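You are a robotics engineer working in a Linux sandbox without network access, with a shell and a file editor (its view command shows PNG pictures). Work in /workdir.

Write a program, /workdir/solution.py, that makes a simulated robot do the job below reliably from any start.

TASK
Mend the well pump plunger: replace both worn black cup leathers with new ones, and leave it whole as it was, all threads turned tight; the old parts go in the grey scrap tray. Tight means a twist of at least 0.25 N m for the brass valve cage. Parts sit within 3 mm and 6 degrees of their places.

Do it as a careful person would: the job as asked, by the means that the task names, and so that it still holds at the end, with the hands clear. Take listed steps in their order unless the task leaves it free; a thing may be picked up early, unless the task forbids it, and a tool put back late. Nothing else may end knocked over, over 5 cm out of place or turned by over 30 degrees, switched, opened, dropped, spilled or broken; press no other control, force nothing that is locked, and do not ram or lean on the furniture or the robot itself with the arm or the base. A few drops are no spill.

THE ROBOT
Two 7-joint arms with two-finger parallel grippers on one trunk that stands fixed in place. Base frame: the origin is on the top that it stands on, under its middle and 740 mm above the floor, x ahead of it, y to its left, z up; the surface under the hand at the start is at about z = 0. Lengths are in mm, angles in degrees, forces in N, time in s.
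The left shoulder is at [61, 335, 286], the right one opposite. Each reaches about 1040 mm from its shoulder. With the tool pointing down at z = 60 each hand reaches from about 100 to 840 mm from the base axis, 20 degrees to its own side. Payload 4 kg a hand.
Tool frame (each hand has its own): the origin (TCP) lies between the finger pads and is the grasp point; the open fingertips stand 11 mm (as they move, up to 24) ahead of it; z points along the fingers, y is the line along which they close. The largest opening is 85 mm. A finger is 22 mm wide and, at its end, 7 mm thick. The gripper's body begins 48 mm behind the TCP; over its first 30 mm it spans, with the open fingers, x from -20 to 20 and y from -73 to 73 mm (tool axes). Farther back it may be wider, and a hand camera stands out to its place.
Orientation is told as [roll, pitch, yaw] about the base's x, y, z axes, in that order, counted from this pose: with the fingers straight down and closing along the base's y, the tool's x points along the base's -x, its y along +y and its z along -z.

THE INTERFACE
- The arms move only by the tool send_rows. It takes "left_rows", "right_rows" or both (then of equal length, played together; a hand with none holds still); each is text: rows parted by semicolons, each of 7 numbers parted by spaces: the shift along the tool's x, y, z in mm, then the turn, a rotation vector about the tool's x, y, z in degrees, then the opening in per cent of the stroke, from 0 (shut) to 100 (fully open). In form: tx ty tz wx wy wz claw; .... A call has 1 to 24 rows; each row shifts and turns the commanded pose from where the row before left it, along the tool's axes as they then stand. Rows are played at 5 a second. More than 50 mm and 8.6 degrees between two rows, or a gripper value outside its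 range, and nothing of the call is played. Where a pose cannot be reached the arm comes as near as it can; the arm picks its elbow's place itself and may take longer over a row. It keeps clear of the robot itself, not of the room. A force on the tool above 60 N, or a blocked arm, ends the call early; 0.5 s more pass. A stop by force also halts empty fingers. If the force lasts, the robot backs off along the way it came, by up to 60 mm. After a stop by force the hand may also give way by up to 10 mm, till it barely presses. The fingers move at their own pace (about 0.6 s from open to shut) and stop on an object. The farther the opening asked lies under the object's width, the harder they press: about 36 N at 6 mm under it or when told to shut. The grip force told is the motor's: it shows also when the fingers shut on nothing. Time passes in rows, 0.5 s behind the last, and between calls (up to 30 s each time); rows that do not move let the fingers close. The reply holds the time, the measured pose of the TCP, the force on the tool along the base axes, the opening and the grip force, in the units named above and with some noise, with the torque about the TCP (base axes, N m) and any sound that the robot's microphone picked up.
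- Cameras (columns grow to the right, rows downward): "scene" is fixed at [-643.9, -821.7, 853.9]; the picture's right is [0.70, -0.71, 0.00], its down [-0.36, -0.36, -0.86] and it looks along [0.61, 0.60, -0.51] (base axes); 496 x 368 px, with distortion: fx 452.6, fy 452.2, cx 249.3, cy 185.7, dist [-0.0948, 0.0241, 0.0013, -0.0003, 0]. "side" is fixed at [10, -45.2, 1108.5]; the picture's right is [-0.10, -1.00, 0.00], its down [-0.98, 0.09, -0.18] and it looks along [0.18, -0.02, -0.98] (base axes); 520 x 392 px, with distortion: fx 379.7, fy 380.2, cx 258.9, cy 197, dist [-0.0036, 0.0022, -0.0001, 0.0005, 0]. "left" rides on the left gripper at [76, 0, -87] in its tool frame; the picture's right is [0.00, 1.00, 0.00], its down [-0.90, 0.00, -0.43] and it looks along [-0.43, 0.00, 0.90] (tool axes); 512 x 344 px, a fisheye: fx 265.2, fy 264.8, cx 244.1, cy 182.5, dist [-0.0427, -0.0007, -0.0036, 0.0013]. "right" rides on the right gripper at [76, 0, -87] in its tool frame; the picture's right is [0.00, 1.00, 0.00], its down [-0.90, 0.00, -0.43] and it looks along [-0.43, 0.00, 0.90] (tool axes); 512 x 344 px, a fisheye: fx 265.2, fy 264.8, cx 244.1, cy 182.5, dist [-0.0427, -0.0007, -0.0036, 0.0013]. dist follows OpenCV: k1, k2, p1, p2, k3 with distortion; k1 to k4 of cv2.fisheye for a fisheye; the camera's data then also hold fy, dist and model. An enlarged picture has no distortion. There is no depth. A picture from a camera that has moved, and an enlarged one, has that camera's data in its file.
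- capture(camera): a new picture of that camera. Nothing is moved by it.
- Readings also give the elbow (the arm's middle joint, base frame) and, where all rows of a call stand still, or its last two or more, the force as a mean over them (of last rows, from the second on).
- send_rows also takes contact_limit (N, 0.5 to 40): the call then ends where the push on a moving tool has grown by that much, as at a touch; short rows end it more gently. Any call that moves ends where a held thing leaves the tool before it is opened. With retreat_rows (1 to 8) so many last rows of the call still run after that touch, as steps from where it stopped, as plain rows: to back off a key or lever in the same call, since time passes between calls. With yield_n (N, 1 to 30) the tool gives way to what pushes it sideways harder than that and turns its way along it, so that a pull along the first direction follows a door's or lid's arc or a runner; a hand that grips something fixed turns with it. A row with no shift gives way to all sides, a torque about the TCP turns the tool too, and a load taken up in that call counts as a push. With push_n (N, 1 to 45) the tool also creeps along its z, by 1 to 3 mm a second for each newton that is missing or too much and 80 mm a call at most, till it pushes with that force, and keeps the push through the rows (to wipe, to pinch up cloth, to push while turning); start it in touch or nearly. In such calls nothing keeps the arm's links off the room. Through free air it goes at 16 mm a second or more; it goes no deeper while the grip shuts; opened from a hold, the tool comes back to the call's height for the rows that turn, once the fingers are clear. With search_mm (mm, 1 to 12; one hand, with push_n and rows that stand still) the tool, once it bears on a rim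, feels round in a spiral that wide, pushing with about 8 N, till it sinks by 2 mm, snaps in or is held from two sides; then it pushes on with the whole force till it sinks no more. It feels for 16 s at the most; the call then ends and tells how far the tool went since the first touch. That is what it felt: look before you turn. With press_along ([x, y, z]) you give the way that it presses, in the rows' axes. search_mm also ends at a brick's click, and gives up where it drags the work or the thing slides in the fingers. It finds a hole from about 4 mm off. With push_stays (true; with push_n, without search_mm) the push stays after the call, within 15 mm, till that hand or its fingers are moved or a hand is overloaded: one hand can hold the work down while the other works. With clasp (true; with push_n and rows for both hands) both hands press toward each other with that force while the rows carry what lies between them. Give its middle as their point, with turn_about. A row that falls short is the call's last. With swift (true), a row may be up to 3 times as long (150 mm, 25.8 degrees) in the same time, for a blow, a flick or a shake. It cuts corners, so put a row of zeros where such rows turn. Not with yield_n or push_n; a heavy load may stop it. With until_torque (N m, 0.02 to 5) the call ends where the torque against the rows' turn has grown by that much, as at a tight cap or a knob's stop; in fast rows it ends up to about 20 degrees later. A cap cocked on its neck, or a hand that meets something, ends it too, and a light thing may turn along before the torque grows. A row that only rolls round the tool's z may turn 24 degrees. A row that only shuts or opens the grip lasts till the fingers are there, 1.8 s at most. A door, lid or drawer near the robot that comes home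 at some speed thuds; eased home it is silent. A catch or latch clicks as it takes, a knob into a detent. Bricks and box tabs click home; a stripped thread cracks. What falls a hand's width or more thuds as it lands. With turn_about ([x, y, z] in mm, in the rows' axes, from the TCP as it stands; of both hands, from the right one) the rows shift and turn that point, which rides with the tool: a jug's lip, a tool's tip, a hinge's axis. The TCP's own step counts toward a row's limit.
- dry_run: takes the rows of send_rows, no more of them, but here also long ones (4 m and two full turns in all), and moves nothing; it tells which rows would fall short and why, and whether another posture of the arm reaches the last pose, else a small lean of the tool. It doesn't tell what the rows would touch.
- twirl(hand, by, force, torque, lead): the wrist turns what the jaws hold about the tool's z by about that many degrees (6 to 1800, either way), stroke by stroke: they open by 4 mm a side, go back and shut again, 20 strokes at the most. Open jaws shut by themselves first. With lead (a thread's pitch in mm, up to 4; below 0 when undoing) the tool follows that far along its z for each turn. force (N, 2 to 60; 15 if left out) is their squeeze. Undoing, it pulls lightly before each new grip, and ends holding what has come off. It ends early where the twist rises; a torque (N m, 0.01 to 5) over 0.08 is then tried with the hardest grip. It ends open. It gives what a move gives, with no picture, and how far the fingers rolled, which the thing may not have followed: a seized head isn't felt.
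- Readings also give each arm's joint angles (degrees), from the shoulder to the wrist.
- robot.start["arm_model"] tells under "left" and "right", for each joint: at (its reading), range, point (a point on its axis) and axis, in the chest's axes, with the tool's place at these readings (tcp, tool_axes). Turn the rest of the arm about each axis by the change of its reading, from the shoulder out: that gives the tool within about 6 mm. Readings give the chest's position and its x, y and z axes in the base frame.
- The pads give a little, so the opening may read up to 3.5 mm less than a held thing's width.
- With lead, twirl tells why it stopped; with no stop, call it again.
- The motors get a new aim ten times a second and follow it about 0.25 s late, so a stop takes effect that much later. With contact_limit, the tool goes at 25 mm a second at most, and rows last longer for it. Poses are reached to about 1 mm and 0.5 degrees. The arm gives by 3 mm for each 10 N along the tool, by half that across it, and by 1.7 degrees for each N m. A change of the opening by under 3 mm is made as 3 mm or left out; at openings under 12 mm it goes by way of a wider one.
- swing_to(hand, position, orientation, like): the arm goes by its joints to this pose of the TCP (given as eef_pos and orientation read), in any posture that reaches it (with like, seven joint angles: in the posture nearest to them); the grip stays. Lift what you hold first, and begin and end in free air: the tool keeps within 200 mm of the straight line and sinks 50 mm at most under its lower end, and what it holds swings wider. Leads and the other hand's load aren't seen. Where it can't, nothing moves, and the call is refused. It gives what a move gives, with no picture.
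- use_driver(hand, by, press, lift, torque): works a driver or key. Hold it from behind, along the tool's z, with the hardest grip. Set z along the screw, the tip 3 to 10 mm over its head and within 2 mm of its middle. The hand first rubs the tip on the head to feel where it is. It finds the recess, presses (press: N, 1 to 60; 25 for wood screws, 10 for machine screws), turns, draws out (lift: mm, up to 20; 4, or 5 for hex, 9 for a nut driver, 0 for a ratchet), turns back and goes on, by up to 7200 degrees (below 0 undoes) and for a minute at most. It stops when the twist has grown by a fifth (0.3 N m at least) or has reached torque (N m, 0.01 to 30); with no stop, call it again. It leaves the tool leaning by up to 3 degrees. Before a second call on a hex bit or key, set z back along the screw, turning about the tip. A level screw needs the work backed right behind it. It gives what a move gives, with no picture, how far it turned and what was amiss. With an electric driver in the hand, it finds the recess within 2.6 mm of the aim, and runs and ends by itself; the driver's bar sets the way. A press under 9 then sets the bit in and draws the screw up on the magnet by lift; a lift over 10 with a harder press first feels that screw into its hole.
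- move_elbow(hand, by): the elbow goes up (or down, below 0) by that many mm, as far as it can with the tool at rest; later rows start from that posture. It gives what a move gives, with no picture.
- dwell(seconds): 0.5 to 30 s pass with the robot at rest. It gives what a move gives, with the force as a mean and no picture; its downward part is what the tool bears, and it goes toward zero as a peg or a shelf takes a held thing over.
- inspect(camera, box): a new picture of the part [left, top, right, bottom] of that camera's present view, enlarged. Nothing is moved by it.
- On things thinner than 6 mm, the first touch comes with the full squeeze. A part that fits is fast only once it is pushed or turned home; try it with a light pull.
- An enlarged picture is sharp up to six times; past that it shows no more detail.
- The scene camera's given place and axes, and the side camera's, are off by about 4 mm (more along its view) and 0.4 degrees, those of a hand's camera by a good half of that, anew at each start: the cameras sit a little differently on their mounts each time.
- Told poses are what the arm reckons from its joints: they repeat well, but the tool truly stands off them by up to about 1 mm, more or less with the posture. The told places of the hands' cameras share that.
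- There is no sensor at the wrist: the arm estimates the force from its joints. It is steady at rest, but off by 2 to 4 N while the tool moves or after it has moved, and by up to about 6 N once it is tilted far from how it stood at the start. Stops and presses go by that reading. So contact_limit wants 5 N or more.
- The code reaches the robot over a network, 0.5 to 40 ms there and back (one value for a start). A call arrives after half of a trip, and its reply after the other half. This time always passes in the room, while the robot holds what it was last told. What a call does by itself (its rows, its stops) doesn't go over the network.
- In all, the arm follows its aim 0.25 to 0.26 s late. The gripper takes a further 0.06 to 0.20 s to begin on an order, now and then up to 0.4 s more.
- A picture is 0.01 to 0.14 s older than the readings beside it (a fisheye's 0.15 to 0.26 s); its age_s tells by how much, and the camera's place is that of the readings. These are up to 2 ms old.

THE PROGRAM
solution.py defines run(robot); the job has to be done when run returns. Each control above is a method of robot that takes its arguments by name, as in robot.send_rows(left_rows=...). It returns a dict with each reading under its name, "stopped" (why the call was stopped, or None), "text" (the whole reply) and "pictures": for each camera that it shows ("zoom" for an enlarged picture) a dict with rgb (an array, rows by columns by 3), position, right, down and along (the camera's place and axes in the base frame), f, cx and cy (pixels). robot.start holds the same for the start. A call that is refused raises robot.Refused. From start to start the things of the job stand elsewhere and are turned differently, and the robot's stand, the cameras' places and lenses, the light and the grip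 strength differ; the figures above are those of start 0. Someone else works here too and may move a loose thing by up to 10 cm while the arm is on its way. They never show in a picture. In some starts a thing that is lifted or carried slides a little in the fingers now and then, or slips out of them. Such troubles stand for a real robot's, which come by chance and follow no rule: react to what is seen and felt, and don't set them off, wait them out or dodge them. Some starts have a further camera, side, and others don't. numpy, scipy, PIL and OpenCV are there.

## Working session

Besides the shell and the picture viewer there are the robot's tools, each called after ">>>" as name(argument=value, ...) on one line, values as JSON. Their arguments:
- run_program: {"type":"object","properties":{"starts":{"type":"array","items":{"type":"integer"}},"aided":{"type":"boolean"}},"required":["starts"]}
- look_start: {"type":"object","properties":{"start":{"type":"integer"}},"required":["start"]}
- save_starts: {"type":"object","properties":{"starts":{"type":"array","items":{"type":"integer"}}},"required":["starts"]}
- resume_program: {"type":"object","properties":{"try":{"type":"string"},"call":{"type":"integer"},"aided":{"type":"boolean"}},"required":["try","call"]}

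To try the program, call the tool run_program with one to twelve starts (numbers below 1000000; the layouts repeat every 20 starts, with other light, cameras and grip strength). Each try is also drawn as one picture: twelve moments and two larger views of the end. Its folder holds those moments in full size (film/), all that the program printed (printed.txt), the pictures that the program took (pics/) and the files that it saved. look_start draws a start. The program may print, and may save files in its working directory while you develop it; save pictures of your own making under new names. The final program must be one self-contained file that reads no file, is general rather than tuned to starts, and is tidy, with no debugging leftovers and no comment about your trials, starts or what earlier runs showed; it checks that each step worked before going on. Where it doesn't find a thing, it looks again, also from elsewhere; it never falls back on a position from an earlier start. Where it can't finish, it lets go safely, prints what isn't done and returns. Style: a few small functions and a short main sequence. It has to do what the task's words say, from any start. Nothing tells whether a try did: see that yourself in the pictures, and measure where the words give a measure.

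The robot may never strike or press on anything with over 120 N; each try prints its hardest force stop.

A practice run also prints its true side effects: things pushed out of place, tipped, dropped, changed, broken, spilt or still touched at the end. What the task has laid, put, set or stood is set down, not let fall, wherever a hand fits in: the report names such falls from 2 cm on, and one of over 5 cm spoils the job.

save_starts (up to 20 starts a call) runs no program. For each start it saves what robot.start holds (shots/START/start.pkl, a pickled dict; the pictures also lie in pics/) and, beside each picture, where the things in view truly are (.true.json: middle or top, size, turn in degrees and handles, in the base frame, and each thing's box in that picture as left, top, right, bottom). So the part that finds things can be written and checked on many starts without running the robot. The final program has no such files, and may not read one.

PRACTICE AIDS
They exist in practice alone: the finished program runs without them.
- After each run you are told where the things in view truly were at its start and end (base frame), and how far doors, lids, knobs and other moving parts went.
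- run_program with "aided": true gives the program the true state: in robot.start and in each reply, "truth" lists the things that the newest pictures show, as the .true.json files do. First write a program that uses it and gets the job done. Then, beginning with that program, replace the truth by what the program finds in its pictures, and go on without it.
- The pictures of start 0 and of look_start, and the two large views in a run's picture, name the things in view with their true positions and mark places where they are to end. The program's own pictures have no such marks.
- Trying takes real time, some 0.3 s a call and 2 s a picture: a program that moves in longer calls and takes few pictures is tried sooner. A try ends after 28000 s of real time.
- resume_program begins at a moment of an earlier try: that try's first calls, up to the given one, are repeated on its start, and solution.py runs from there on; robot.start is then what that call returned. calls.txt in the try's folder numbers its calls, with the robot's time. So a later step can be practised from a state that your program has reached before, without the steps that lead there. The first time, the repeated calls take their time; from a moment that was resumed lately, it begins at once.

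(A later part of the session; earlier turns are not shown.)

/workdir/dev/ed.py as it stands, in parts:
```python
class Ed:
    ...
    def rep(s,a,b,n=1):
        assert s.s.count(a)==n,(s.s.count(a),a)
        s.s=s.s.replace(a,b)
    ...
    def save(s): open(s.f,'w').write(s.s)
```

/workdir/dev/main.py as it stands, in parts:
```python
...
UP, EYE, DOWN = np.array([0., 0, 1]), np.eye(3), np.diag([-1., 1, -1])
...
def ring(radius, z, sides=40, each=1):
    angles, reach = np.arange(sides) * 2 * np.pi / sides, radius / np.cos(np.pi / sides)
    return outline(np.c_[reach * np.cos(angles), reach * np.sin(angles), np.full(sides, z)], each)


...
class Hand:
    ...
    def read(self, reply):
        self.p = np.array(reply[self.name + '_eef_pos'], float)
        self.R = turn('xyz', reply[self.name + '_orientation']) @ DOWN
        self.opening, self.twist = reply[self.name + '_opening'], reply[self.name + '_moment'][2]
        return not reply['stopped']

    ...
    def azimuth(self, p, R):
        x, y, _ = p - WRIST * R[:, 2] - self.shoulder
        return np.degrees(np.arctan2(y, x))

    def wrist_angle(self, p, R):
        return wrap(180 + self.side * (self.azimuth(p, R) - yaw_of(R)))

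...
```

```bash
cd /workdir; sed -n 1,440p dev/main.py
```

```text
"""Mend the well pump plunger: take it apart, scrap both worn cup leathers and rebuild it with new ones.

Lengths are in mm and angles in degrees. A thing's pose is the middle of its top and its axes.
"""
from collections import namedtuple
from contextlib import suppress

import cv2
import numpy as np
from scipy.spatial.transform import Rotation

UP, EYE, DOWN = np.array([0., 0, 1]), np.eye(3), np.diag([-1., 1, -1])
UPPER_ARM, FOREARM, WRIST = 420.8, 314.3, 309.5
LOWER_CUP, SPACER_TOP, UPPER_CUP, PIN, CAGE_TIGHT, CAGE_LOOSE = 65, 76, 93, 106, 138, 147  # heights on the stem
PITCH = 1.8
TWIST = 0.6  # N m: well over the least that is tight, as the arm only estimates it
HOVER, CARRY, TRAVEL = 80, 116, 200  # the tool over its grasp, a held part's foot, the empty tool


class Unfinished(Exception):
    """A step of the job could not be done."""


# ---------------------------------------------------------------- geometry

def wrap(angle, span=360):
    return (angle + span / 2) % span - span / 2


def turn(axes, angles):
    return Rotation.from_euler(axes, angles, degrees=True).as_matrix()


def attitude(yaw, lean=0):
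    """Tool axes with the fingers down, leaning about the line along which they close."""
    return turn('z', yaw) @ DOWN @ turn('y', lean)


def tipped(way, axes=EYE):
    """Axes tipped by the least turn that makes their z point this way."""
    return Rotation.align_vectors([way], [axes[:, 2]])[0].as_matrix() @ axes


def yaw_of(R):
    return np.degrees(np.arctan2(-R[0, 1], R[1, 1]))


def apart(a, b):
    """Distance as seen from above."""
    return np.linalg.norm(np.asarray(a)[..., :2] - np.asarray(b)[..., :2], axis=-1)


def grid(spans, steps):
    """All points within the spans to both sides of zero."""
    lines = [s * np.arange(-(w // s), w // s + 1) for w, s in np.broadcast(spans, steps)]
    return np.stack(np.meshgrid(*lines), -1).reshape(-1, len(lines))


def outline(corners, each):
    """Points along a closed line, and the same points moved 1 mm along it."""
    corners = np.array(corners, float)
    sides = np.roll(corners, -1, 0) - corners
    points = (corners[:, None] + (np.arange(each)[:, None] + .5) / each * sides[:, None]).reshape(-1, 3)
    return np.stack([points, points + np.repeat(sides / np.linalg.norm(sides, axis=1)[:, None], each, 0)])


def ring(radius, z, sides=40, each=1):
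    angles, reach = np.arange(sides) * 2 * np.pi / sides, radius / np.cos(np.pi / sides)
    return outline(np.c_[reach * np.cos(angles), reach * np.sin(angles), np.full(sides, z)], each)


def frame(x, y, z):
    return outline([(-x, -y, z), (x, -y, z), (x, y, z), (-x, y, z)], 16)


def join(*outlines):
    return np.concatenate(outlines, 1)


def drum_edges(drums, view):
    """Edges of drums (radius, upper end, lower end) round a bore, which is listed last, as seen from a direction."""
    *outer, (bore, *mouths) = drums
    end, slant = 1 if view[2] > 0 else -1, np.hypot(*view[:2]) / np.linalg.norm(view)
    edges = [ring(bore, mouths[::end][0], 16)] if slant < .9 else []
    for radius, *ends in outer:
        near, far = ends[::end]
        heights = np.linspace(near, far, int(abs(near - far) * slant / 2) + 1)
        sides, back = np.array([(0, y, z) for y in (radius, -radius) for z in heights]), ring(radius, far, 24)
        edges += [ring(radius, near, 24), back[:, back[0, :, 0] > 0], np.stack([sides, sides + UP])]
    return join(*edges) @ turn('z', np.degrees(np.arctan2(view[1], view[0]))).T


# ---------------------------------------------------------------- the things

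# edges: what a camera sees of it upright; skin: where its colour lies within tints; body: what is in a hand's way;
# period: the turn after which it looks the same; least: the edge score that counts as seeing it; rough: how true its
# edges are; width and pinch: how wide it is, and how far under its top, where it is held; drums: its shape all round.
Kind = namedtuple('Kind', 'name edges skin tints body tall period least rough width pinch drums', defaults=(0, 0, ()))
CUP = (25.1, -1, -13), (11.4, -13, -17)
NEW = Kind('new leather', join(ring(25.4, 0), ring(23.85, 0), ring(11.6, -13)), ring(19, -10, 12),
           ((.07, .2, -2), (.6, 1, .4)), ring(25, 0, 20), 17, 0, .4, .1, 50.8, 15, CUP)
OLD = Kind('worn leather', join(ring(25.2, -2), ring(11.2, -15)), ring(19, -10, 12),
           ((-.14, -.14, -4), (.2, .3, -.7)), ring(25, 0, 20), 17, 0, .36, .75, 50.8, 15, CUP)
SPACER = Kind('spacer', join(ring(20.4, 0), ring(12.7, 0), ring(11.5, -1), ring(20.4, -24, 20)), ring(16.5, 0, 12),
              ((.15, .2, -1.6), (.6, .7, .4)), ring(20, 0, 16), 24, 0, .38, .1, 40.7, 8, ((20.4, 0, -24), (12.5, 0, -24)))
CAGE = Kind('valve cage', join(ring(13, 0, 6, 8), ring(5.4, 0, 24), ring(20.5, -40)), ring(9.5, 0, 12),
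            ((-.35, .17, -2), (.6, 2.5, 2)), ring(20, 0, 16), 58, 60, .38, .1, 26, 15,
            ((14, 0, -18), (20.5, -40, -58), (11.5, -40, -58)))
TRAY = Kind('scrap tray', frame(59.5, 84.5, 0), ring(54, -15, 16), ((-.4, -.15, -1.6), (-.11, -.03, .1)),
            frame(60, 85, 2), 33, 180, .36, .75)
VISE = Kind('vise', frame(45, 70, 0), ring(38, 10, 12), ((-.6, -.6, -2.5), (-.1, -.08, .4)),
            join(frame(45, 70, 2), frame(35, 50, 26), ring(12, PIN - 8, 8)), 8, 180, .6, .1)
EITHER_WAY_UP = OLD, SPACER
WAYS = [turn('yz', (tilt, way)) @ turn('z', -way) for tilt in range(0, 181, 15)  # all the ways a part may be tipped
        for way in np.arange(0, 360, 15 / max(np.sin(np.radians(tilt)), .01))]
WOOD = (-.07, -.12, -1.2), (.2, .25, .8)
ROBOT = np.vstack([join(ring(50, 60), frame(85, 30, 115), ring(30, 600, 20))[0]]
                  + [join(ring(55, 200), ring(65, 400))[0] + (60, y, 0) for y in (330, -330)])

# The tool's lean while the part is upright, and the part's top in the tool's frame.
Hold = namedtuple('Hold', 'lean offset')


class Thing:
    """A thing as it is believed to be. One that has fallen may lie any way round."""

    def __init__(self, kind, top=None, axes=EYE, seat=None, fallen=False):
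        self.kind, self.top, self.axes, self.seat, self.fallen = kind, top, axes, seat, fallen
        self.lost, self.score = top is None, 0

    def middle(self):
        return self.top - self.kind.tall / 2 * self.axes[:, 2]


def planned_hold(part, lean):
    """An upright part is pinched as deep as it allows, a fallen one well inside the pads."""
    axis = attitude(0, lean)[2]
    if part.fallen:
        return Hold(lean, 16 * UP + min(part.kind.tall / 2, 12) * axis)
    return Hold(lean, 21 * UP + (part.kind.pinch - 8.8 * abs(axis[0])) * axis)


def righted(part, hold):
    """The hold by which a part is set down: as near upright as the tool can lean, so that it settles so."""
    return planned_hold(part, np.clip(wrap(hold.lean, 180 if part.kind in EITHER_WAY_UP else 360), -60, 60))


def tool_pose(top, axes, yaw, hold):
    R = axes @ attitude(yaw, hold.lean)
    return top - R @ hold.offset, R


def clearance(p, R, opening, columns):
    """Least gap between the hand, taken as balls, and columns (x, y, height) that stand on the table."""
    half, tip = opening / 2, np.interp(opening, [26, 48, 60, 85], [23.7, 21.3, 19, 11])
    balls = [(0, 0, -75, 36), (0, 0, -120, 46), (0, 0, -180, 48), (0, 0, -240, 50), (0, 0, -310, 62), (78, 0, -92, 26)]
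    for s in 1, -1:
        balls += [(6, s * (half + 3), tip - 5, 6), (-6, s * (half + 3), tip - 5, 6), (0, s * (half + 5), 0, 11),
                  (0, s * (half + 14), -25, 17), (0, s * (half + 10), -55, 22), (55, s * 25, -175, 32)]
    balls = np.array(balls)
    centres, radii = p + balls[:, :3] @ R.T, balls[:, 3:]
    if (centres[:, 2:] - radii).min() < -4:
        return -99
    gaps = centres[:, None] - columns
    gaps[..., 2] = np.maximum(gaps[..., 2], 0)
    return (np.linalg.norm(gaps, axis=2) - radii).min(initial=99)


# ---------------------------------------------------------------- seeing

class Picture:
    """A hand camera's picture, in which things are found by their colour and by fitting their edges."""

    def __init__(self, data, shift=0, table_tint=0):
        self.data, self.rgb = data, data['rgb'].astype('f4')
        self.position = data['position'] + shift
        self.axes = np.array([data['right'], data['down'], data['along']])
        red, green, blue = cv2.split(np.log(cv2.GaussianBlur(self.rgb, (0, 0), 1.2) + 2))
        self.tints = np.dstack([red - green, green - blue, green]) - table_tint

    def project(self, points):
        lens = self.data
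        x, y, z = np.moveaxis((points - self.position) @ self.axes.T, -1, 0)
        if lens.get('model') == 'fisheye':
            off_axis = np.hypot(x, y) + 1e-9
            angle = np.arctan2(off_axis, z)
            z = off_axis / (angle * np.polyval([*lens['dist'][::-1], 1], angle ** 2))
        return lens['cx'] + lens['f'] * x / z, lens['cy'] + lens.get('fy', lens['f']) * y / z

    def sample(self, image, u, v):
        return cv2.remap(image, u.astype('f4'), v.astype('f4'), cv2.INTER_LINEAR)

    def edge_field(self, blur):
        """At each pixel the edge's direction, as a doubled angle, weighed by its local contrast."""
        blur = max(blur, .7)
        gy, gx = np.gradient(cv2.GaussianBlur(np.sqrt(self.rgb), (0, 0), blur), axis=(0, 1))
        xx, yy, xy = (gx * gx).sum(2), (gy * gy).sum(2), (gx * gy).sum(2)
        norm = cv2.GaussianBlur(xx + yy, (0, 0), 2 * blur) + 6 * np.median(xx + yy) + 1e-6
        return np.dstack([yy - xx, -2 * xy]) / np.sqrt(norm * (xx + yy + norm))[..., None]

    def scores(self, field, edges, tops):
        """How well the picture's edges run along the given ones, with these moved to each of the tops."""
        result = []
        for chunk in np.array_split(tops, len(tops) // 3000 + 1):
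            u, v = self.project(chunk[None, :, None] + edges[:, None])
            way = (u[1] - u[0] + 1j * (v[1] - v[0])) ** 2
            seen = self.sample(field, u[0], v[0])
            result.append(((seen[..., 0] * way.real + seen[..., 1] * way.imag) / (abs(way) + 1e-12)).mean(1))
        return np.concatenate(result)

    def coloured(self, tints, skin, tops):
        """Whether the skin, moved to each of the tops, shows mainly these tints."""
        mask = cv2.inRange(self.tints, *tints)
        return np.concatenate([self.sample(mask, *self.project(chunk[:, None] + skin[0])).mean(1) > 110
                               for chunk in np.array_split(tops, len(tops) // 30000 + 1)])

    def fit(self, thing, shifts, turns, step=1.5, finest=0, along=EYE):
        """Best score and pose within the shifts and turns of a thing's pose, searched from coarse to fine."""
        edges, top, axes = thing.kind.edges, thing.top, thing.axes
        spans, size = np.array([*shifts, *turns], float), np.ptp(edges[0], axis=0).max() / 2
        while True:
            field = self.edge_field(step / 2 * self.data['f'] / np.linalg.norm(top - self.position))
            steps = step * np.repeat([1, 57 / size], 3)
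            tops = top + grid(spans[:3], steps[:3]) @ along.T
            turned = Rotation.from_rotvec(grid(spans[3:], steps[3:]) @ along.T, degrees=True).as_matrix() @ axes
            table = np.array([self.scores(field, edges @ R.T, tops) for R in turned])
            i, j = np.unravel_index(table.argmax(), table.shape)
            top, axes = tops[j], turned[i]
            if step <= max(finest, thing.kind.rough):
                return table.max(), Thing(thing.kind, top, axes)
            spans, step = np.minimum(spans, 1.6 * steps), step / 2

    def fit_fallen(self, part):
        """Best score and pose of a part that lies any way round; in doubt it lies flat, or else as believed.

        What seems to be sunk in the table, or to lie flat in the air, is a thing of another size.
        """
        def favour(axes):
            return .08 * axes[2, 2] ** 40 + .05 * axes[:, 2] @ part.axes[:, 2]

        ray = self.position - part.middle()
        middles = part.middle() + grid((15, 15, 20), (3, 3, 10)) @ tipped(ray).T
        field, rough = self.edge_field(1.7 * self.data['f'] / np.linalg.norm(ray)), []
        for axes in WAYS:
            kind = part.kind._replace(edges=drum_edges(part.kind.drums, ray @ axes), rough=.75)
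            tops = middles + kind.tall / 2 * axes[:, 2]
            scores = self.scores(field, kind.edges @ axes.T, tops)
            rough.append((scores.max() + favour(axes), Thing(kind, tops[scores.argmax()], axes)))
        fits = [self.fit(guess, (3, 3, 6), (8, 8, 8), along=tipped(ray))
                for _, guess in sorted(rough, key=lambda fit: -fit[0])[:6]]
        score, seen = max(fits, key=lambda fit: fit[0] + favour(fit[1].axes))
        axis = seen.axes[:, 2] * (np.sign(seen.axes[:, 2] @ part.axes[:, 2]) if part.kind in EITHER_WAY_UP else 1)
        seen = Thing(part.kind, seen.middle() + part.kind.tall / 2 * axis, tipped(axis, part.axes))
        lowest = min((seen.top + ring(radius, z)[0] @ seen.axes.T)[:, 2].min()
                     for radius, *ends in part.kind.drums for z in ends)
        return score * (lowest > -11 and (lowest < 15 or abs(axis[2]) < .98)), seen

    def spots(self, kind, skin, step, taken, far):
        """Where on the table a thing's colour shows, other than in line with the places already taken.

        Beyond far, wood must show round it, as the leaflet there has pictures of the parts.
        """
        tops = grid((400, 600, 0), step) + (250, 0, kind.tall)
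        tops = tops[self.coloured(kind.tints, skin, tops)]
        if len(tops):
            around = ring(np.ptp(kind.edges[0, :, 1]) / 2 + 18, -kind.tall, 16)
            tops = tops[(tops[:, 0] < far) | self.coloured(WOOD, around, tops)]
        for place in taken:
            ray = place - self.position
            tops = tops[apart(tops, place + ray * (kind.tall + skin[0, 0, 2] - place[2]) / ray[2]) > 35]
        return tops

    def blotches(self, part, taken, far):
        """Fallen parts as they may lie in the small blotches of a part's colour, from the nearest to its last place."""
        kind, found = part.kind, []
        tops = self.spots(kind, join(*[ring(r, 20 - kind.tall, r) for r in (6, 13, 19)]), 4, taken, far)
        if len(tops):
            tops = tops[~self.coloured(kind.tints, ring(42, 20 - kind.tall, 16), tops)]
        while len(tops) and len(found) < 4:
            near = apart(tops, tops[apart(tops, part.top).argmin()]) < 45
            if near.sum() > 5:
                found.append(Thing(kind, np.array([*tops[near, :2].mean(0), 22 + kind.tall / 2]), fallen=True))
            tops = tops[~near]
        return found

    def guesses(self, kind, taken, far):
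        """The likeliest poses of a thing that stands on the table."""
        step = 2.5 if kind.width else 5
        tops = self.spots(kind, kind.skin, step, taken, far)
        if not len(tops):
            return []
        field = self.edge_field(step / 2 * self.data['f'] / self.position[2])
        turned = [turn('z', yaw) for yaw in np.arange(0, kind.period or 1, 6)]
        table = np.array([self.scores(field, kind.edges @ R.T, tops) for R in turned])
        best, fits = table.max(0), []
        while best.max() > kind.least / 2 and len(fits) < 4:
            i = best.argmax()
            guess = Thing(kind, tops[i], turned[table[:, i].argmax()])
            fits.append(self.fit(guess, (step, step, 0), (0, 0, 6 if kind.period else 0), step / 2, .7))
            best[apart(tops, tops[i]) < 40] = 0
        return [guess for score, guess in sorted(fits, key=lambda fit: -fit[0]) if score > kind.least * .7]


# ---------------------------------------------------------------- moving

class Hand:
    """One arm with its gripper and camera. p and R are the tool's measured place and axes."""

    def __init__(self, robot, name):
        self.robot, self.name = robot, name
        self.side = 1 if name == 'left' else -1
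        self.shoulder = np.array(robot.start['arm_model'][name]['point'][1]) + robot.start['chest position']
        self.read(robot.start)
        self.aimed, self.claw, self.slack = self.R, 85, 0
        camera = robot.capture(camera=name)['pictures'][name]
        self.mount = Picture({**camera, 'position': self.R.T @ (camera['position'] - self.p),
                              **{axis: self.R.T @ camera[axis] for axis in ('right', 'down', 'along')}})
        self.mount_error, self.table_tint, self.stem = np.zeros(3), None, None

    def read(self, reply):
        self.p = np.array(reply[self.name + '_eef_pos'], float)
        self.R = turn('xyz', reply[self.name + '_orientation']) @ DOWN
        self.opening, self.twist = reply[self.name + '_opening'], reply[self.name + '_moment'][2]
        return not reply['stopped']

    def rest(self):
        self.read(self.robot.dwell(seconds=.5))

    def azimuth(self, p, R):
        x, y, _ = p - WRIST * R[:, 2] - self.shoulder
        return np.degrees(np.arctan2(y, x))

    def wrist_angle(self, p, R):
        return wrap(180 + self.side * (self.azimuth(p, R) - yaw_of(R)))

    def yaw_for(self, p, wrist_angle):
        return self.azimuth(p, DOWN) + self.side * (180 - wrist_angle)

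    def span(self, p, R):
        return np.linalg.norm(p - WRIST * R[:, 2] - self.shoulder, axis=-1)

    def reaches(self, p, R):
        """Whether a pose is within the arm's easy reach, which shrinks as the tool leans far over."""
        spans = self.span(np.array([p, (*p[:2], max(p[2], TRAVEL))]), R)
        over = max(np.degrees(np.arccos(np.clip(-R[2, 2], -1, 1))) - 30, 0)
        return (over < 32 and 255 + 3 * over < spans.min() and spans.max() < 715
                and -110 < self.wrist_angle(p, R) < 135)

    def spin_to(self, p, R):
        """The change of yaw on the way to a pose, the way round that the wrist can take."""
        spin = wrap(yaw_of(R) - yaw_of(self.R))
        free = (wrap(self.azimuth(p, R) - self.azimuth(self.p, self.R))
                - self.side * (self.wrist_angle(p, R) - self.wrist_angle(self.p, self.R)))
        return spin + 360 * round((free - spin) / 360)

    def send(self, rows, **limit):
        """Play rows of shifts and turns; False if they were stopped."""
        lines = [' '.join(f'{value:.3f}' for value in (*row, self.claw / .85)) for row in rows]
        return all(self.read(self.robot.send_rows(**{self.name + '_rows': ';'.join(lines[i:i + 24])}, **limit))
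                   for i in range(0, len(lines), 24))

    def go(self, p, R=None, step=35, **limit):
        """Move the tool straight to a pose; True if it got there."""
        R = self.aimed = self.aimed if R is None else R
        yaw, spin = yaw_of(self.R), self.spin_to(p, R)
        first = turn('z', -yaw) @ self.R
        tilt = Rotation.from_matrix(turn('z', -yaw_of(R)) @ R @ first.T).as_rotvec(degrees=True)
        count = int(max(np.linalg.norm(p - self.p) / step, np.linalg.norm([spin, *tilt]) / 8)) + 1
        path = [turn('z', yaw + k * spin) @ Rotation.from_rotvec(k * tilt, degrees=True).as_matrix() @ first
                for k in np.linspace(0, 1, count + 1)]
        rows = [(*a.T @ (p - self.p) / count, *Rotation.from_matrix(a.T @ b).as_rotvec(degrees=True))
                for a, b in zip(path, path[1:])]
        return self.send(rows, **limit) and np.linalg.norm(p - self.p) < 4

    def rise(self, z, **limit):
        return self.p[2] > z - 3 or self.go(np.array([*self.p[:2], z]), **limit)

    def lower(self, p, R, force=8):
        """Come down to a pose in short stages, each correcting the last, and stop at a touch."""
        heights = np.linspace(self.p[2], p[2], int(abs(self.p[2] - p[2]) / 16) + 2)[1:]
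        return all(self.go(np.array([*p[:2], z]), R, step=4, contact_limit=force) for z in heights)

    def roll(self, angle, lead=0, step=24, **limit):
        count = int(abs(angle) / step) + 1
        done = self.send([(0, 0, lead * angle / 360 / count, 0, 0, angle / count)] * count, **limit)
        self.aimed = attitude(yaw_of(self.R))
        return done

    def grip(self, opening):
        self.claw = opening
        self.send([np.zeros(6)])

    def holds(self):
        return self.opening > self.claw + 3

    def swing(self, p, R):
        """Go by the joints to a pose high over the table, with the elbow up."""
        reach, span = p - WRIST * R[:, 2] - self.shoulder, self.span(p, R)
        elbow = np.degrees(np.arccos((span ** 2 - UPPER_ARM ** 2 - FOREARM ** 2) / (2 * UPPER_ARM * FOREARM)))
        lift = np.degrees(np.arccos(reach[2] / span)
                          - np.arccos((UPPER_ARM ** 2 + span ** 2 - FOREARM ** 2) / (2 * UPPER_ARM * span)))
        like = [-self.side * self.azimuth(p, R), lift, 0, elbow, 0, min(115, 180 - lift - elbow), self.wrist_angle(p, R)]
        self.aimed = R
        self.read(self.robot.swing_to(hand=self.name, position=p.tolist(), like=[float(a) for a in like],
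                                      orientation=Rotation.from_matrix(R @ DOWN).as_euler('xyz', degrees=True).tolist()))

    def lookout(self, y=90, lean=10):
        return np.array([270., y * self.side, 400]), attitude(90 * self.side, lean)

    def withdraw(self):
        self.rise(TRAVEL)
        if not self.go(*self.lookout()):
            self.swing(*self.lookout())

    def park(self):
        place = np.array([260., 420 * self.side, 500])
        self.swing(place, attitude(self.yaw_for(place, 60)))

    def view(self):
        self.rest()
        data = self.robot.capture(camera=self.name)['pictures'][self.name]
        if self.table_tint is None:
            picture, table = Picture(data), grid((140, 250, 0), 10) + (230, self.p[1], 0)
            self.table_tint = np.median(picture.sample(picture.tints, *picture.project(table[None]))[0], 0)
        return Picture(data, self.R @ self.mount_error, self.table_tint)

    def zoom(self, point, radius):
        """An enlarged picture of what lies round a point."""
        self.rest()
        local, size = self.R.T @ (point - self.p), np.array(self.mount.rgb.shape[1::-1])
        half = radius * self.mount.data['f'] / np.linalg.norm(local - self.mount.position)
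        if half > 150:
            return self.view()
        middle = np.clip(self.mount.project(local), half, size - half)
        data = self.robot.inspect(camera=self.name, box=[int(v) for v in (*middle - half, *middle + half)])
        return Picture(data['pictures']['zoom'], self.R @ self.mount_error, self.table_tint)


# ---------------------------------------------------------------- the job
```

```bash
cd /workdir; sed -n 440,880p dev/main.py
```

```text
class Bench:
    """What is known of the things on the table, and the steps that move them. One hand works at a time."""

    def __init__(self, robot):
        self.hands, self.hand = [Hand(robot, 'right'), Hand(robot, 'left')], None
        self.vise, self.tray = Thing(VISE), Thing(TRAY)
        self.cage, self.spacer = Thing(CAGE, seat=CAGE_LOOSE), Thing(SPACER, seat=SPACER_TOP)
        self.old = [Thing(OLD, seat=UPPER_CUP), Thing(OLD, seat=LOWER_CUP)]
        self.new = [Thing(NEW, seat=LOWER_CUP), Thing(NEW, seat=UPPER_CUP)]
        self.things = [self.vise, self.tray, self.cage, self.spacer, *self.old, *self.new]
        self.held, self.hold, self.misses = None, None, []

    def use(self, hand):
        if hand is not self.hand:
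            self.leave()
            self.hand = hand
            hand.swing(*hand.lookout())

    def leave(self):
        if self.hand:
            self.hand.withdraw()
            self.hand.park()
        self.hand = None

    def travel(self, hand, p, R):
        """Bring a hand to a pose over the top of all things; where it falls short, it draws back."""
        self.use(hand)
        hand.rise(TRAVEL)
        if hand.go(np.array([*p[:2], max(p[2], TRAVEL)]), R) and (p[2] >= TRAVEL or hand.go(p, R)):
            return True
        hand.withdraw()
        return False

    def on_stem(self, top):
        return not self.vise.lost and apart(top, self.vise.top) < 15 and top[2] > LOWER_CUP - 10

    def in_tray(self, tops):
        return (abs((tops - self.tray.top) @ self.tray.axes)[..., :2] < (60, 85)).all(-1)

    def look(self, thing, reach=12):
        """Measure a thing anew where it is believed to be; False if it isn't there."""
        kind, hand, shifts = thing.kind, self.hand, (reach, reach, 0)
        if thing.fallen:
            thing.score, seen = hand.zoom(thing.middle(), 50).fit_fallen(thing)
        else:
            if kind.width and self.on_stem(thing.top):
                thing.top, shifts = np.array([*hand.stem, thing.top[2]]), (1, 1, 3 if kind is OLD else 9)
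            picture = hand.zoom(thing.middle(), np.linalg.norm(kind.edges[0], axis=1).max() + reach + 5)
            thing.score, seen = picture.fit(thing, shifts, (0, 0, 30 if kind.period else 0), max(1.5, reach / 20))
        thing.lost = thing.score < kind.least
        if not thing.lost:
            thing.top, thing.axes = seen.top, seen.axes
        return not thing.lost

    def hover(self, place, z):
        """Bring the working hand over a place to look at it; False if it can't get there."""
        pose = self.best_pose(self.hand, np.array([*place[:2], z]), Hold(0, np.zeros(3)), 85)
        return pose and self.travel(self.hand, *pose)

    def lookouts(self, thing):
        """Take a hand from one view to the next: over the thing's last place, then all over the table."""
        hands = [self.hand] if self.hand.holds() else sorted(self.hands, key=lambda hand: hand is not self.hand)
        for hand in hands:
            hand.claw = hand.claw if hand.holds() else 85
        if thing.top is not None and self.hover(thing.top, 300):
            yield self.hand
        for y, lean in (90, 10), (280, 10), (-30, 35):
            for hand in hands:
                self.travel(hand, *hand.lookout(y, lean))
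                yield hand

    def sightings(self, thing):
        """Where a thing may be, each with a hand's camera on it.

        A part that was lost near the stem may have slid down it, or hang cocked on its end.
        """
        kind, mislaid = thing.kind, thing.seat and thing.top is not None
        near_stem = mislaid and apart(thing.top, self.vise.top) < 60
        taken = [t.top for t in self.things if t is not thing and not t.lost and t.kind.width and kind.width]
        if not self.vise.lost:
            taken.append(self.vise.top + LOWER_CUP * UP)
        for hand in self.lookouts(thing):
            picture, far = hand.view(), self.far_side()
            if near_stem and picture.coloured(kind.tints, kind.skin, np.array([(*hand.stem, thing.seat)])).all():
                yield Thing(kind, np.array([*hand.stem, thing.seat]), seat=thing.seat)
            yield from picture.guesses(kind, taken, far)
            if mislaid:
                yield from (guess for guess in picture.blotches(thing, taken, far) if self.hover(guess.top, 160))
        if near_stem and self.hover(self.vise.top, 230):
            yield Thing(kind, np.array([*self.hand.stem, PIN - 8 + kind.tall]), fallen=True)

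    def find(self, thing):
        """Search till a thing is seen clearly or on its seat, or else settle for its best likeness.

        The vise is told from its picture on the leaflet by the cage that stands over it.
        """
        best = Thing(thing.kind)
        for guess in self.sightings(thing):
            proof = Thing(CAGE, np.array([*guess.top[:2], CAGE_TIGHT])) if thing is self.vise else guess
            doubt = .1 if guess.fallen else 0
            if self.look(proof) and proof.score - doubt > best.score:
                best, best.score = guess, proof.score - doubt
            if best.score > proof.kind.least + .15 or best.seat:
                break
        if best.lost:
            raise Unfinished(f'the {thing.kind.name} was not found')
        thing.top, thing.axes, thing.fallen, thing.lost = best.top, best.axes, best.fallen, False

    def calibrate(self):
        """See the cage from three sides, which gives the stem's axis and the error of the camera's given place."""
        hand, rows, seen = self.hand, [], []
        above = np.array([*self.vise.top[:2], TRAVEL])
        for wrist_angle in -50, 130, 40, -5, 85:
            if not self.travel(hand, above, attitude(hand.yaw_for(above, wrist_angle))):
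                continue
            guess = Thing(CAGE, np.array([*above[:2], CAGE_TIGHT]))
            picture = hand.zoom(guess.top - 8 * UP, 36)
            score, cage = picture.fit(guess, (12, 12, 9), (0, 0, 30))
            if score > CAGE.least:
                rows.append(np.c_[EYE[:, :2], -hand.R])
                seen.append((cage.top, cage.top - picture.position))
            if len(seen) == 3:
                break
        else:
            raise Unfinished('the valve cage was not seen on the plunger')
        height = np.mean([top[2] for top, _ in seen])
        tops = [top + ray * (height - top[2]) / ray[2] - CAGE_TIGHT * UP for top, ray in seen]
        solved = np.linalg.lstsq(np.vstack(rows), np.concatenate(tops), rcond=None)[0]
        hand.stem, hand.mount_error = solved[:2], solved[2:]
        self.vise.top[:2] = hand.stem

    def survey(self):
        for hand in self.hands:
            hand.rise(380)
            hand.park()
        for hand, sought in zip(self.hands, ([self.vise, self.tray], self.new)):
            self.use(hand)
            for thing in sought:
                self.find(thing)
            self.use(hand)
            self.calibrate()
            for part in self.cage, self.spacer, *self.old:
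                part.top, part.lost = np.array([*hand.stem, CAGE_TIGHT if part is self.cage else part.seat]), False

    def far_side(self):
        return 0 if self.vise.lost else self.vise.top[0] + 150

    def obstacles(self, near=None):
        """Columns for the robot, the known things and the far side of the table, where the leaflet stands."""
        far = max(self.far_side(), 0 if near is None else near[0] + 45)
        slope = np.array([(far + z / 2.75, y, z + 20) for z in range(0, 260, 25) for y in range(-600, 601, 20)])
        columns = np.vstack([ROBOT, slope, *[t.top + t.kind.body[0] @ t.axes.T for t in self.things if not t.lost]])
        return columns if near is None else columns[(28 < apart(columns, near)) & (apart(columns, near) < 400)]

    def poses(self, hand, top, hold, opening, axes=EYE, yaws=range(0, 360, 15)):
        """Cost and yaw of each way for a hand to stand at a part's top, with the other arm parked upright."""
        columns = np.vstack([self.obstacles(top), ring(65, 750, 20)[0] + hand.shoulder * (1, -1, 0)])
        for yaw in yaws:
            p, R = tool_pose(top, axes, yaw, hold)
            if hand.reaches(p, R):
                gap = clearance(p, R, opening, columns)
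                if gap > -8:
                    yield 3 * max(5 - gap, 0) - min(gap, 25) + .04 * abs(hand.wrist_angle(p, R) - 40), yaw

    def best_pose(self, hand, top, hold, opening):
        options = list(self.poses(hand, top, hold, opening))
        return tool_pose(top, EYE, min(options)[1], hold) if options else None

    def table_places(self, hand, part):
        """Free spots near the vise, best first."""
        spots = grid((210, 255, 0), 15) + (*self.vise.top[:2], part.kind.tall)
        columns = self.obstacles()
        room = np.array([(apart(columns, spot) - .35 * np.minimum(columns[:, 2], 140)).min() for spot in spots])
        cost = .05 * apart(spots, self.vise.top) - np.minimum(room, 60) + 99 * (spots[:, 0] > self.vise.top[0] + 100)
        for other in self.hands:
            cost += (99 if other is hand else 10) * (abs(other.span(spots, DOWN) - 475) > 185)
        cost += 99 * self.in_tray(spots)
        places = []
        for _ in range(3):
            places.append(spots[cost.argmin()])
            cost += 99 * (apart(spots, places[-1]) < 60)
        return places

    def tray_places(self, hand, part):
        """Spots on the tray's floor, first those that the other worn leather leaves free."""
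        floor = np.array([*self.tray.top[:2], 4 + part.kind.tall])
        spots = [floor + self.tray.axes @ (x, y, 0) for x in (0, 15, -15) for y in (36, -36, 50, -50, 0)]
        others = [t.top for t in self.old if t is not part and not t.lost]
        return sorted(spots, key=lambda spot: any(apart(spot, other) < 62 for other in others))[:6]

    def stem_places(self, hand, part):
        """The seat on the stem, then points round it to try where a part catches on the stem's end."""
        shifts = [(0, 0), (0, 0)] + [turn('z', 137 * k)[:2, 0] * (.8 + .15 * k) for k in range(8)]
        return [np.array([*hand.stem + shift, part.seat]) for shift in shifts]

    def grasp(self, part, places):
        """The hand, yaw and hold with most room at the part, among those that can also set it down."""
        options, opening = [], part.kind.width + 14
        leans, yaws = (0, 15, -15, 30, -30), range(0, 360, part.kind.period or 15)
        if part.fallen:
            leans, yaws = range(-135, 136, 15), range(0, 360, 15)
        for hand in self.hands:
            goals = places(hand, part)[:2]
            for lean in leans:
                hold = planned_hold(part, lean)
                fits = any(self.best_pose(hand, goal, righted(part, hold), opening - 6) for goal in goals)
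                if part.fallen and not fits:
                    continue
                extra = .4 * abs(lean) + 4 * (hand is not self.hand) + 40 * (not fits)
                for cost, yaw in self.poses(hand, part.top, hold, opening, part.axes, yaws):
                    failed = sum(20 if abs(wrap(y - yaw)) < 40 else 5 for h, y in self.misses if h is hand)
                    options.append((cost + extra + failed, hand, yaw, hold))
        if options:
            return min(options, key=lambda option: option[0])[1:]

    def still_there(self, part):
        top, axis = part.top, part.axes[:, 2]
        return self.look(part) and apart(top, part.top) < 10 and axis @ part.axes[:, 2] > .95

    def take(self, part, hand, yaw, hold):
        """Look at a part on the way down to it, grip it and lift it; False if it has to be tried again."""
        p, R = tool_pose(part.top, part.axes, yaw, hold)
        self.hold, hand.claw, on_stem = hold, part.kind.width + 14, self.on_stem(part.top)
        there = self.travel(hand, p + HOVER * UP, R)
        if there and not self.still_there(part):
            return False
        if there and on_stem and part is self.cage and not part.fallen:
            self.unscrew()
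        elif there and hand.go(tool_pose(part.top, part.axes, yaw, hold)[0] + 28 * UP, R):
            if not (on_stem or part.fallen or self.still_there(part)):
                return False
            p, R = tool_pose(part.top, part.axes, yaw, hold)
            if hand.lower(p, R) or part.fallen and hand.p[2] < p[2] + 6:
                hand.grip(part.kind.width - 9)
        guard = dict(step=5, contact_limit=20) if on_stem else dict(step=20)
        gripped = hand.holds() and hand.opening < part.kind.width + 6
        if gripped and hand.rise(hand.p[2] + CARRY - part.top[2] + part.kind.tall, **guard):
            self.held, self.hold, part.lost = part, righted(part, hold), True
            return True
        part.lost = hand.claw < part.kind.width and not hand.holds()
        self.misses.append((hand, yaw))
        hand.grip(part.kind.width + 14)
        return False

    def held_pose(self, part):
        hand = self.hand
        part.top, part.axes = hand.p + hand.R @ self.hold.offset, hand.R @ attitude(0, self.hold.lean).T

    def look_in_hand(self, part):
        """Measure how far a held part has slid between the fingers and, unless it is too ragged to tell, tilted."""
        hand = self.hand
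        picture = hand.zoom(hand.p + hand.R @ self.hold.offset, 45)
        self.held_pose(part)
        part.top = part.top + 8 * UP
        score, seen = picture.fit(part, (9, 1.6, 18), (0, 0 if part.kind is OLD else 30, 0), 1, along=hand.R)
        if score > part.kind.least * .8:
            axis = hand.R.T @ seen.axes[:, 2]
            self.hold = Hold(np.degrees(np.arctan2(axis[0], -axis[2])), hand.R.T @ (seen.top - hand.p))

    def carry(self, part, top):
        """Bring a held part upright over a place; gives the tool's pose for setting it down there."""
        hand = self.hand
        pose = self.best_pose(hand, top, self.hold, part.kind.width + 8)
        if pose:
            p, R = pose
            high = p[2] + CARRY + part.kind.tall - top[2] + (50 if part.fallen else 0)
            if hand.rise(high) and hand.holds() and hand.go(np.array([*p[:2], high]), R, step=25):
                return pose
            if hand.holds():
                hand.withdraw()

    def set_down(self, part, top, yaw):
        """Lower a held part by feel; True if it came to rest at the place.

        Where it has slid up between the fingers, these may touch down just before it.
        """
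        hand = self.hand
        free, margin = (PIN + 4 + part.kind.tall - top[2], 3.5) if self.on_stem(top) else (45, 6.5)
        if part.fallen:
            margin = 24
        else:
            self.look_in_hand(part)
        p, R = tool_pose(top, EYE, yaw, self.hold)
        highest = max(p[2], tool_pose(top, EYE, yaw, planned_hold(part, self.hold.lean))[0][2]) + margin
        if hand.holds() and hand.go(p + free * UP, R, step=25):
            hand.lower(p - 10 * UP, R, force=6)
            if hand.holds() and hand.p[2] > highest and self.on_stem(top):
                hand.send([np.zeros(6)] * 3, push_n=10, search_mm=3, press_along=(-hand.R[2]).tolist())
        return hand.holds() and hand.p[2] < highest and apart(hand.p, p) < 7

    def put(self, part, places):
        """Set a held part down at one of the places, or else on the table; True if it is seen at its place."""
        hand, scrap = self.hand, places == self.tray_places
        if scrap and self.carry(part, places(hand, part)[0]):
            self.look(self.tray, reach=110)
            if self.tray.score < TRAY.least + .08:
                self.find(self.tray)
        wanted = places(hand, part)
        for tried, top in enumerate(wanted + self.table_places(hand, part)):
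            pose = hand.holds() and self.carry(part, top)
            down = pose and self.set_down(part, top, yaw_of(pose[1]))
            self.held_pose(part)
            if down:
                part.top, part.axes = np.array([*part.top[:2], top[2]]), turn('z', yaw_of(hand.R))
                part.fallen = part.fallen and part.kind is OLD
                hand.grip(part.kind.width + (8 if scrap else 14))
                hand.rise(hand.p[2] + HOVER)
                return self.look(part) and tried < len(wanted) and (scrap or abs(part.top[2] - top[2]) < 4.5)
            if not hand.holds():
                return False
        raise Unfinished(f'no place took the {part.kind.name}')

    def move(self, part, places):
        """Bring a part to one of the places, starting again whenever a step fails.

        One that has fallen, or defies the usual grips, is first stood on a free spot, unless it is scrap.
        """
        self.misses = []
        for _ in range(12):
            if part.lost:
                self.find(part)
            goals = self.table_places if part.fallen and part.kind is not OLD else places
            grasp = self.grasp(part, goals)
            if grasp and self.take(part, *grasp):
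                if self.put(part, goals) and goals == places:
                    return
                self.misses, part.lost = [], True
            elif (not grasp or len(self.misses) > 2) and not self.on_stem(part.top):
                part.fallen = True
        raise Unfinished(f'the {part.kind.name} did not get to its place')

    def grip_cage(self, angle):
        """Grip two flats of the cage on the stem, with the wrist wound back for a turn by the angle."""
        hand = self.hand
        hand.claw = CAGE.width + 18
        p = np.array([*hand.stem, self.cage.top[2] + 6])
        yaw = hand.yaw_for(p, 35) + angle / 2
        R = attitude(yaw + wrap(yaw_of(self.cage.axes) - yaw, 60))
        hand.roll(-hand.spin_to(p, R))
        if hand.p[2] > p[2] + 30:
            hand.go(p + 28 * UP, R)
        if hand.lower(p, R, force=10):
            hand.rest()
            hand.slack = hand.twist
            hand.grip(CAGE.width - 9)
        return hand.holds()

    def release_cage(self):
        hand = self.hand
        hand.grip(CAGE.width + 18)
        self.cage.axes = turn('z', yaw_of(hand.R))
        if not (self.look(self.cage) or hand.rise(hand.p[2] + 40) and self.look(self.cage)):
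            raise Unfinished('the valve cage was lost from sight')

    def unscrew(self):
        """Undo the cage by half turns till a light pull lifts it, and keep hold of it."""
        hand = self.hand
        for _ in range(20):
            if self.grip_cage(-180):
                hand.roll(-180, PITCH)
                z = hand.p[2]
                if self.cage.top[2] > CAGE_LOOSE - 4:
                    hand.go(hand.p + 9 * UP, step=3, contact_limit=15)
                    if hand.p[2] > z + 4.5:
                        return self.held_pose(self.cage)
            self.release_cage()
        raise Unfinished('the valve cage did not come off')

    def twist_home(self):
        """Turn on by small steps; True once the twist is felt, or is so great that it prises the jaws apart."""
        hand = self.hand
        for _ in range(10):
            hand.roll(2)
            hand.rest()
            if hand.twist - hand.slack > (TWIST if hand.opening < CAGE.width + 1 else TWIST / 3):
                return True
        return False

    def screw_on(self):
        """Screw the cage down by half turns; True if it got tight at its proper height."""
        hand = self.hand
        for _ in range(20):
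            tight = False
            if self.grip_cage(180):
                hand.go(hand.p - 1.5 * UP)
                near = self.cage.top[2] < CAGE_TIGHT + 2.5
                tight = not hand.roll(180, PITCH, step=4 if near else 8, until_torque=.3) and self.twist_home()
            self.release_cage()
            if tight:
                return abs(self.cage.top[2] - CAGE_TIGHT) < 3
        return False

    def fit_cage(self):
        for _ in range(3):
            self.move(self.cage, self.stem_places)
            if self.screw_on():
                return
        raise Unfinished('the valve cage did not screw down tight')

    def check_scrap(self):
        """See that both worn leathers still lie in the tray, and fetch any that doesn't."""
        self.hover(self.tray.top, 300)
        for thing in self.tray, *self.old:
            if not self.look(thing):
                self.find(thing)
        for part in self.old:
            if not self.in_tray(part.top):
                self.move(part, self.tray_places)

    def let_go(self):
        """Set down what is still held, on a free spot or else right where it is."""
        hand = self.hand
        if hand and hand.holds():
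            with suppress(Unfinished):
                self.put(self.held, self.table_places)
            if hand.holds():
                hand.lower(hand.p * (1, 1, 0), hand.aimed)
                hand.grip(self.held.kind.width + 14)


def run(robot):
    bench = Bench(robot)
    try:
        bench.survey()
        bench.move(bench.cage, bench.table_places)
        bench.move(bench.old[0], bench.tray_places)
        bench.move(bench.spacer, bench.table_places)
        bench.move(bench.old[1], bench.tray_places)
        for part in bench.new[0], bench.spacer, bench.new[1]:
            bench.move(part, bench.stem_places)
        bench.fit_cage()
        bench.check_scrap()
    except (Unfinished, robot.Refused) as trouble:
        print('The plunger is not mended:', trouble)
        bench.let_go()
    with suppress(robot.Refused):
        bench.leave()
```

```bash
cd /workdir; cat dev/ed.py; echo ------; cat dev/log.py; echo ------; cat dev/b2.sh; echo -----; cat dev/brief.sh; ls runs | tail -5; cat last.sh; cat summ.py
```

```text
class Ed:
    def __init__(s,f='/workdir/dev/main.py'): s.f=f; s.s=open(f).read()
    def rep(s,a,b,n=1):
        assert s.s.count(a)==n,(s.s.count(a),a)
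        s.s=s.s.replace(a,b)
    def block(s,start,end,new):
        i=s.s.index(start); j=s.s.index(end,i) if end else len(s.s)
        s.s=s.s[:i]+new+s.s[j:]
    def save(s): open(s.f,'w').write(s.s)
------


# ================= development logging (not part of the final program)
import time as _time, traceback as _tb, sys as _sys
_out=open('log.txt','w'); _print=print
def print(*a):
    _print(*a,file=_out,flush=True)
    if a and 'not mended' in str(a[0]): _print(*a)
class _Over(BaseException): pass
def _r(v,n=1): return np.round(np.asarray(v,float),n).tolist()
def _where():
    f=_sys._getframe(2); names=[]
    while f and len(names)<7:
        n=f.f_code.co_name
        if n not in ('<genexpr>','send','rest','call','run','_main','<lambda>','wrapped'): names.append(n)
        if n=='run': break
        f=f.f_back
    return '<'.join(names[:3])
class _Proxy:
    def __init__(s,robot): s._r=robot; s.start=robot.start; s.Refused=robot.Refused; s.n=0; s.hand='left'; s.known={}; s.t=0; s.truth(robot.start)
    def truth(s,r):
        by={}
        for t in r.get('truth',[]) or []:
            if 'centre' in t: by.setdefault(t['name'],[]).append((t['centre'],t['yaw'],t['tilt']))
        for k,v in by.items():
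            fresh=[x for x in v if x not in s.known.get(k,[])]
            if fresh: print('        TRUTH',k,fresh); s.known[k]=v+[x for x in s.known.get(k,[]) if x not in v][:max(0,(2 if 'leather' in k else 1)-len(v))]
    def __getattr__(s,name):
        def call(**kw):
            where=_where()
            try: r=getattr(s._r,name)(**kw)
            except s._r.Refused as ex:
                print('REFUSED',name,kw,ex); raise
            s.n+=1
            for h in ('left','right'):
                if h+'_rows' in kw or kw.get('hand')==h or kw.get('camera')==h: s.hand=h
            h=s.hand
            if name in ('capture','inspect'): print(f'{s.n:4d} {h[0]} {name} {where}')
            elif name=='dwell' and 'twist_home' not in where: pass
            else:
                g=lambda k:r[h+'_'+k]
                extra=[l[:130] for l in r['text'].split('\n') if not l.startswith(('left_','right_','t:','chest','left joints','right joints','stops so far'))]
                print(f"{s.n:4d} {h[0]} {where:28s} t={r['t']} p={g('eef_pos')} o={g('orientation')} F={g('wrist_force')} M={g('moment')} w={g('opening')} q={[round(v) for v in g('joint angles')]} {extra or ''}")
            s.truth(r)
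            if r.get('t',0)>3500: raise _Over()
            return r
        return call
_fit=Picture.fit
_ff=Picture.fit_fallen
def _ff2(self,part):
    Picture.fit=_fit; t=_time.process_time(); score,seen=_ff(self,part); Picture.fit=_fit2
    print(f"       fit FALLEN {part.kind.name} from {_r(part.middle())} -> {_r(seen.middle())} axis={_r(seen.axes[:,2],2)} score={score:.2f} cpu={_time.process_time()-t:.1f}")
    return score,seen
Picture.fit_fallen=_ff2
def _fit2(self,thing,shifts,turns,*a,**k):
    t=_time.process_time(); score,seen=_fit(self,thing,shifts,turns,*a,**k)
    tint=np.median(self.sample(self.tints,*self.project((seen.top+thing.kind.skin[0]@seen.axes.T)[None]))[0],0)
    print(f"       fit {thing.kind.name} from {_r(thing.top)} -> {_r(seen.top)} yaw={yaw_of(seen.axes):.1f} axis={_r(seen.axes[:,2],2)} score={score:.2f} tint={_r(tint,2)} cpu={_time.process_time()-t:.1f}")
    return score,seen
Picture.fit=_fit2
def _trace(name,show):
    inner=getattr(Bench,name)
    def wrapped(self,*a,**k):
        if name in ('move','find'): print('==',name,a[0].kind.name)
        out=inner(self,*a,**k); print('  ->',name,show(self,out)); return out
    setattr(Bench,name,wrapped)
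_trace('move',lambda s,o:'done'); _trace('find',lambda s,o:'found'); _trace('take',lambda s,o:o); _trace('put',lambda s,o:o); _trace('set_down',lambda s,o:o)
_trace('grasp',lambda s,o:o and (o[0].name,o[1],o[2].lean)); _trace('look_in_hand',lambda s,o:(round(s.hold.lean,1),_r(s.hold.offset,2)))
_trace('screw_on',lambda s,o:o); _trace('twist_home',lambda s,o:(o,s.hand.twist,s.hand.slack,s.hand.opening)); _trace('check_scrap',lambda s,o:[(_r(p.top),bool(s.in_tray(p.top))) for p in s.old])
_trace('calibrate',lambda s,o:(_r(s.hand.stem,2),_r(s.hand.mount_error,2),_r(s.hand.table_tint,2)))
_main=run
def run(robot):
    try: _main(_Proxy(robot))
    except _Over: _print('OVER TIME')
    except Exception: print(_tb.format_exc()); raise
------
#!/bin/bash
# summary of a logged run from the first DROP / find on
grep -E '^==|^  ->|fit |REFUSED|not mended|Error|OVER|\["|\[.(stopped|heard|left h|right h)'"$3" $1/log.txt | sed -e 's/np.float64//g' -e 's/ axis=\[0.0, 0.0, 1.0\]//' -e 's/ F=.*q=\[[^]]*\]//' -e 's/; the commanded pose.*//' -e 's/ tint=[^]]*\]//' -e 's/ cpu=.*//' -e 's/^  */ /' -e 's/ (left hand)//; s/ (right hand)//; s/the force on the tool changed by as much as was asked.*/touch/' | cut -c1-${2:-170}
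-----
#!/bin/bash
f=$1/log.txt; [ -f $f ] || f=$1/printed.txt
grep -E '^==|^  ->|fit |REFUSED|not mended|Error|OVER|\["|\[.(stopped|heard|left h|right h)' $f | sed -e 's/np.float64//g' -e 's/ axis=\[0.0, 0.0, 1.0\]//' -e 's/ F=.*q=\[[^]]*\]//' -e 's/ cpu=.*//' -e 's/; the commanded pose.*//' | cut -c1-${2:-190}
038_start55
039_start56
040_start53
041_start53
042_start53
d=$(ls -d runs/* | tail -1); echo $d; cat $d/printed.txt | sed -e "s/\"[a-z]* joints allow a turn about the tool's z of: \[[-0-9., ]*\]\"//" | grep -v '^ *\[\]$' | grep -v '^zoom'
import json,glob,pickle
for s in range(20):
    d=pickle.load(open(f'shots/{s}/start.pkl','rb'))
    things={}
    for f in glob.glob(f'shots/{s}/pics/*.true.json'):
        for t in json.load(open(f))['things']:
            things[(t['name'],tuple(t.get('centre',t.get('top'))))]=t
    print('---',s,list(d['pictures']),d['left_eef_pos'],d['right_eef_pos'],d['chest position'], d['pictures']['scene']['position'], d['pictures'].get('side',{}).get('position'))
    for k in sorted(things):
        t=things[k]; print('   ',k,t['size'],t['yaw'],t.get('tilt'),t.get('foot_top_z'))
```

```bash
cd /workdir/dev; python3 - <<'E'
from ed import Ed
e=Ed()
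e.rep("""              ((.15, .2, -1.6), (.6, .7, .4)), ring(20, 0, 16), 24, 0, .38, .1, 40.7, 8, ((20.4, 0, -24), (12.5, 0, -24)))""",
"""              ((.15, .2, -1.6), (.6, .7, .4)), ring(20, 0, 16), 24, 0, .38, .1, 40.7, 8,
              ((20.4, 0, -24), (12.5, 0, -24)))""")
e.rep("""        like = [-self.side * self.azimuth(p, R), lift, 0, elbow, 0, min(115, 180 - lift - elbow), self.wrist_angle(p, R)]
        self.aimed = R
        self.read(self.robot.swing_to(hand=self.name, position=p.tolist(), like=[float(a) for a in like],
                                      orientation=Rotation.from_matrix(R @ DOWN).as_euler('xyz', degrees=True).tolist()))
""","""        bend = min(115, 180 - lift - elbow)
        like = np.array([-self.side * self.azimuth(p, R), lift, 0, elbow, 0, bend, self.wrist_angle(p, R)]).tolist()
        self.aimed, angles = R, Rotation.from_matrix(R @ DOWN).as_euler('xyz', degrees=True).tolist()
        self.read(self.robot.swing_to(hand=self.name, position=p.tolist(), orientation=angles, like=like))
""")
e.save()
E
awk 'length>120{print FILENAME": "FNR": "length}' main.py; python3 -c "import ast;ast.parse(open('main.py').read())"; cd ..; cp dev/main.py solution.py; cp dev/main.py dev/main_043.py; wc -l solution.py
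```

```text
878 solution.py
```

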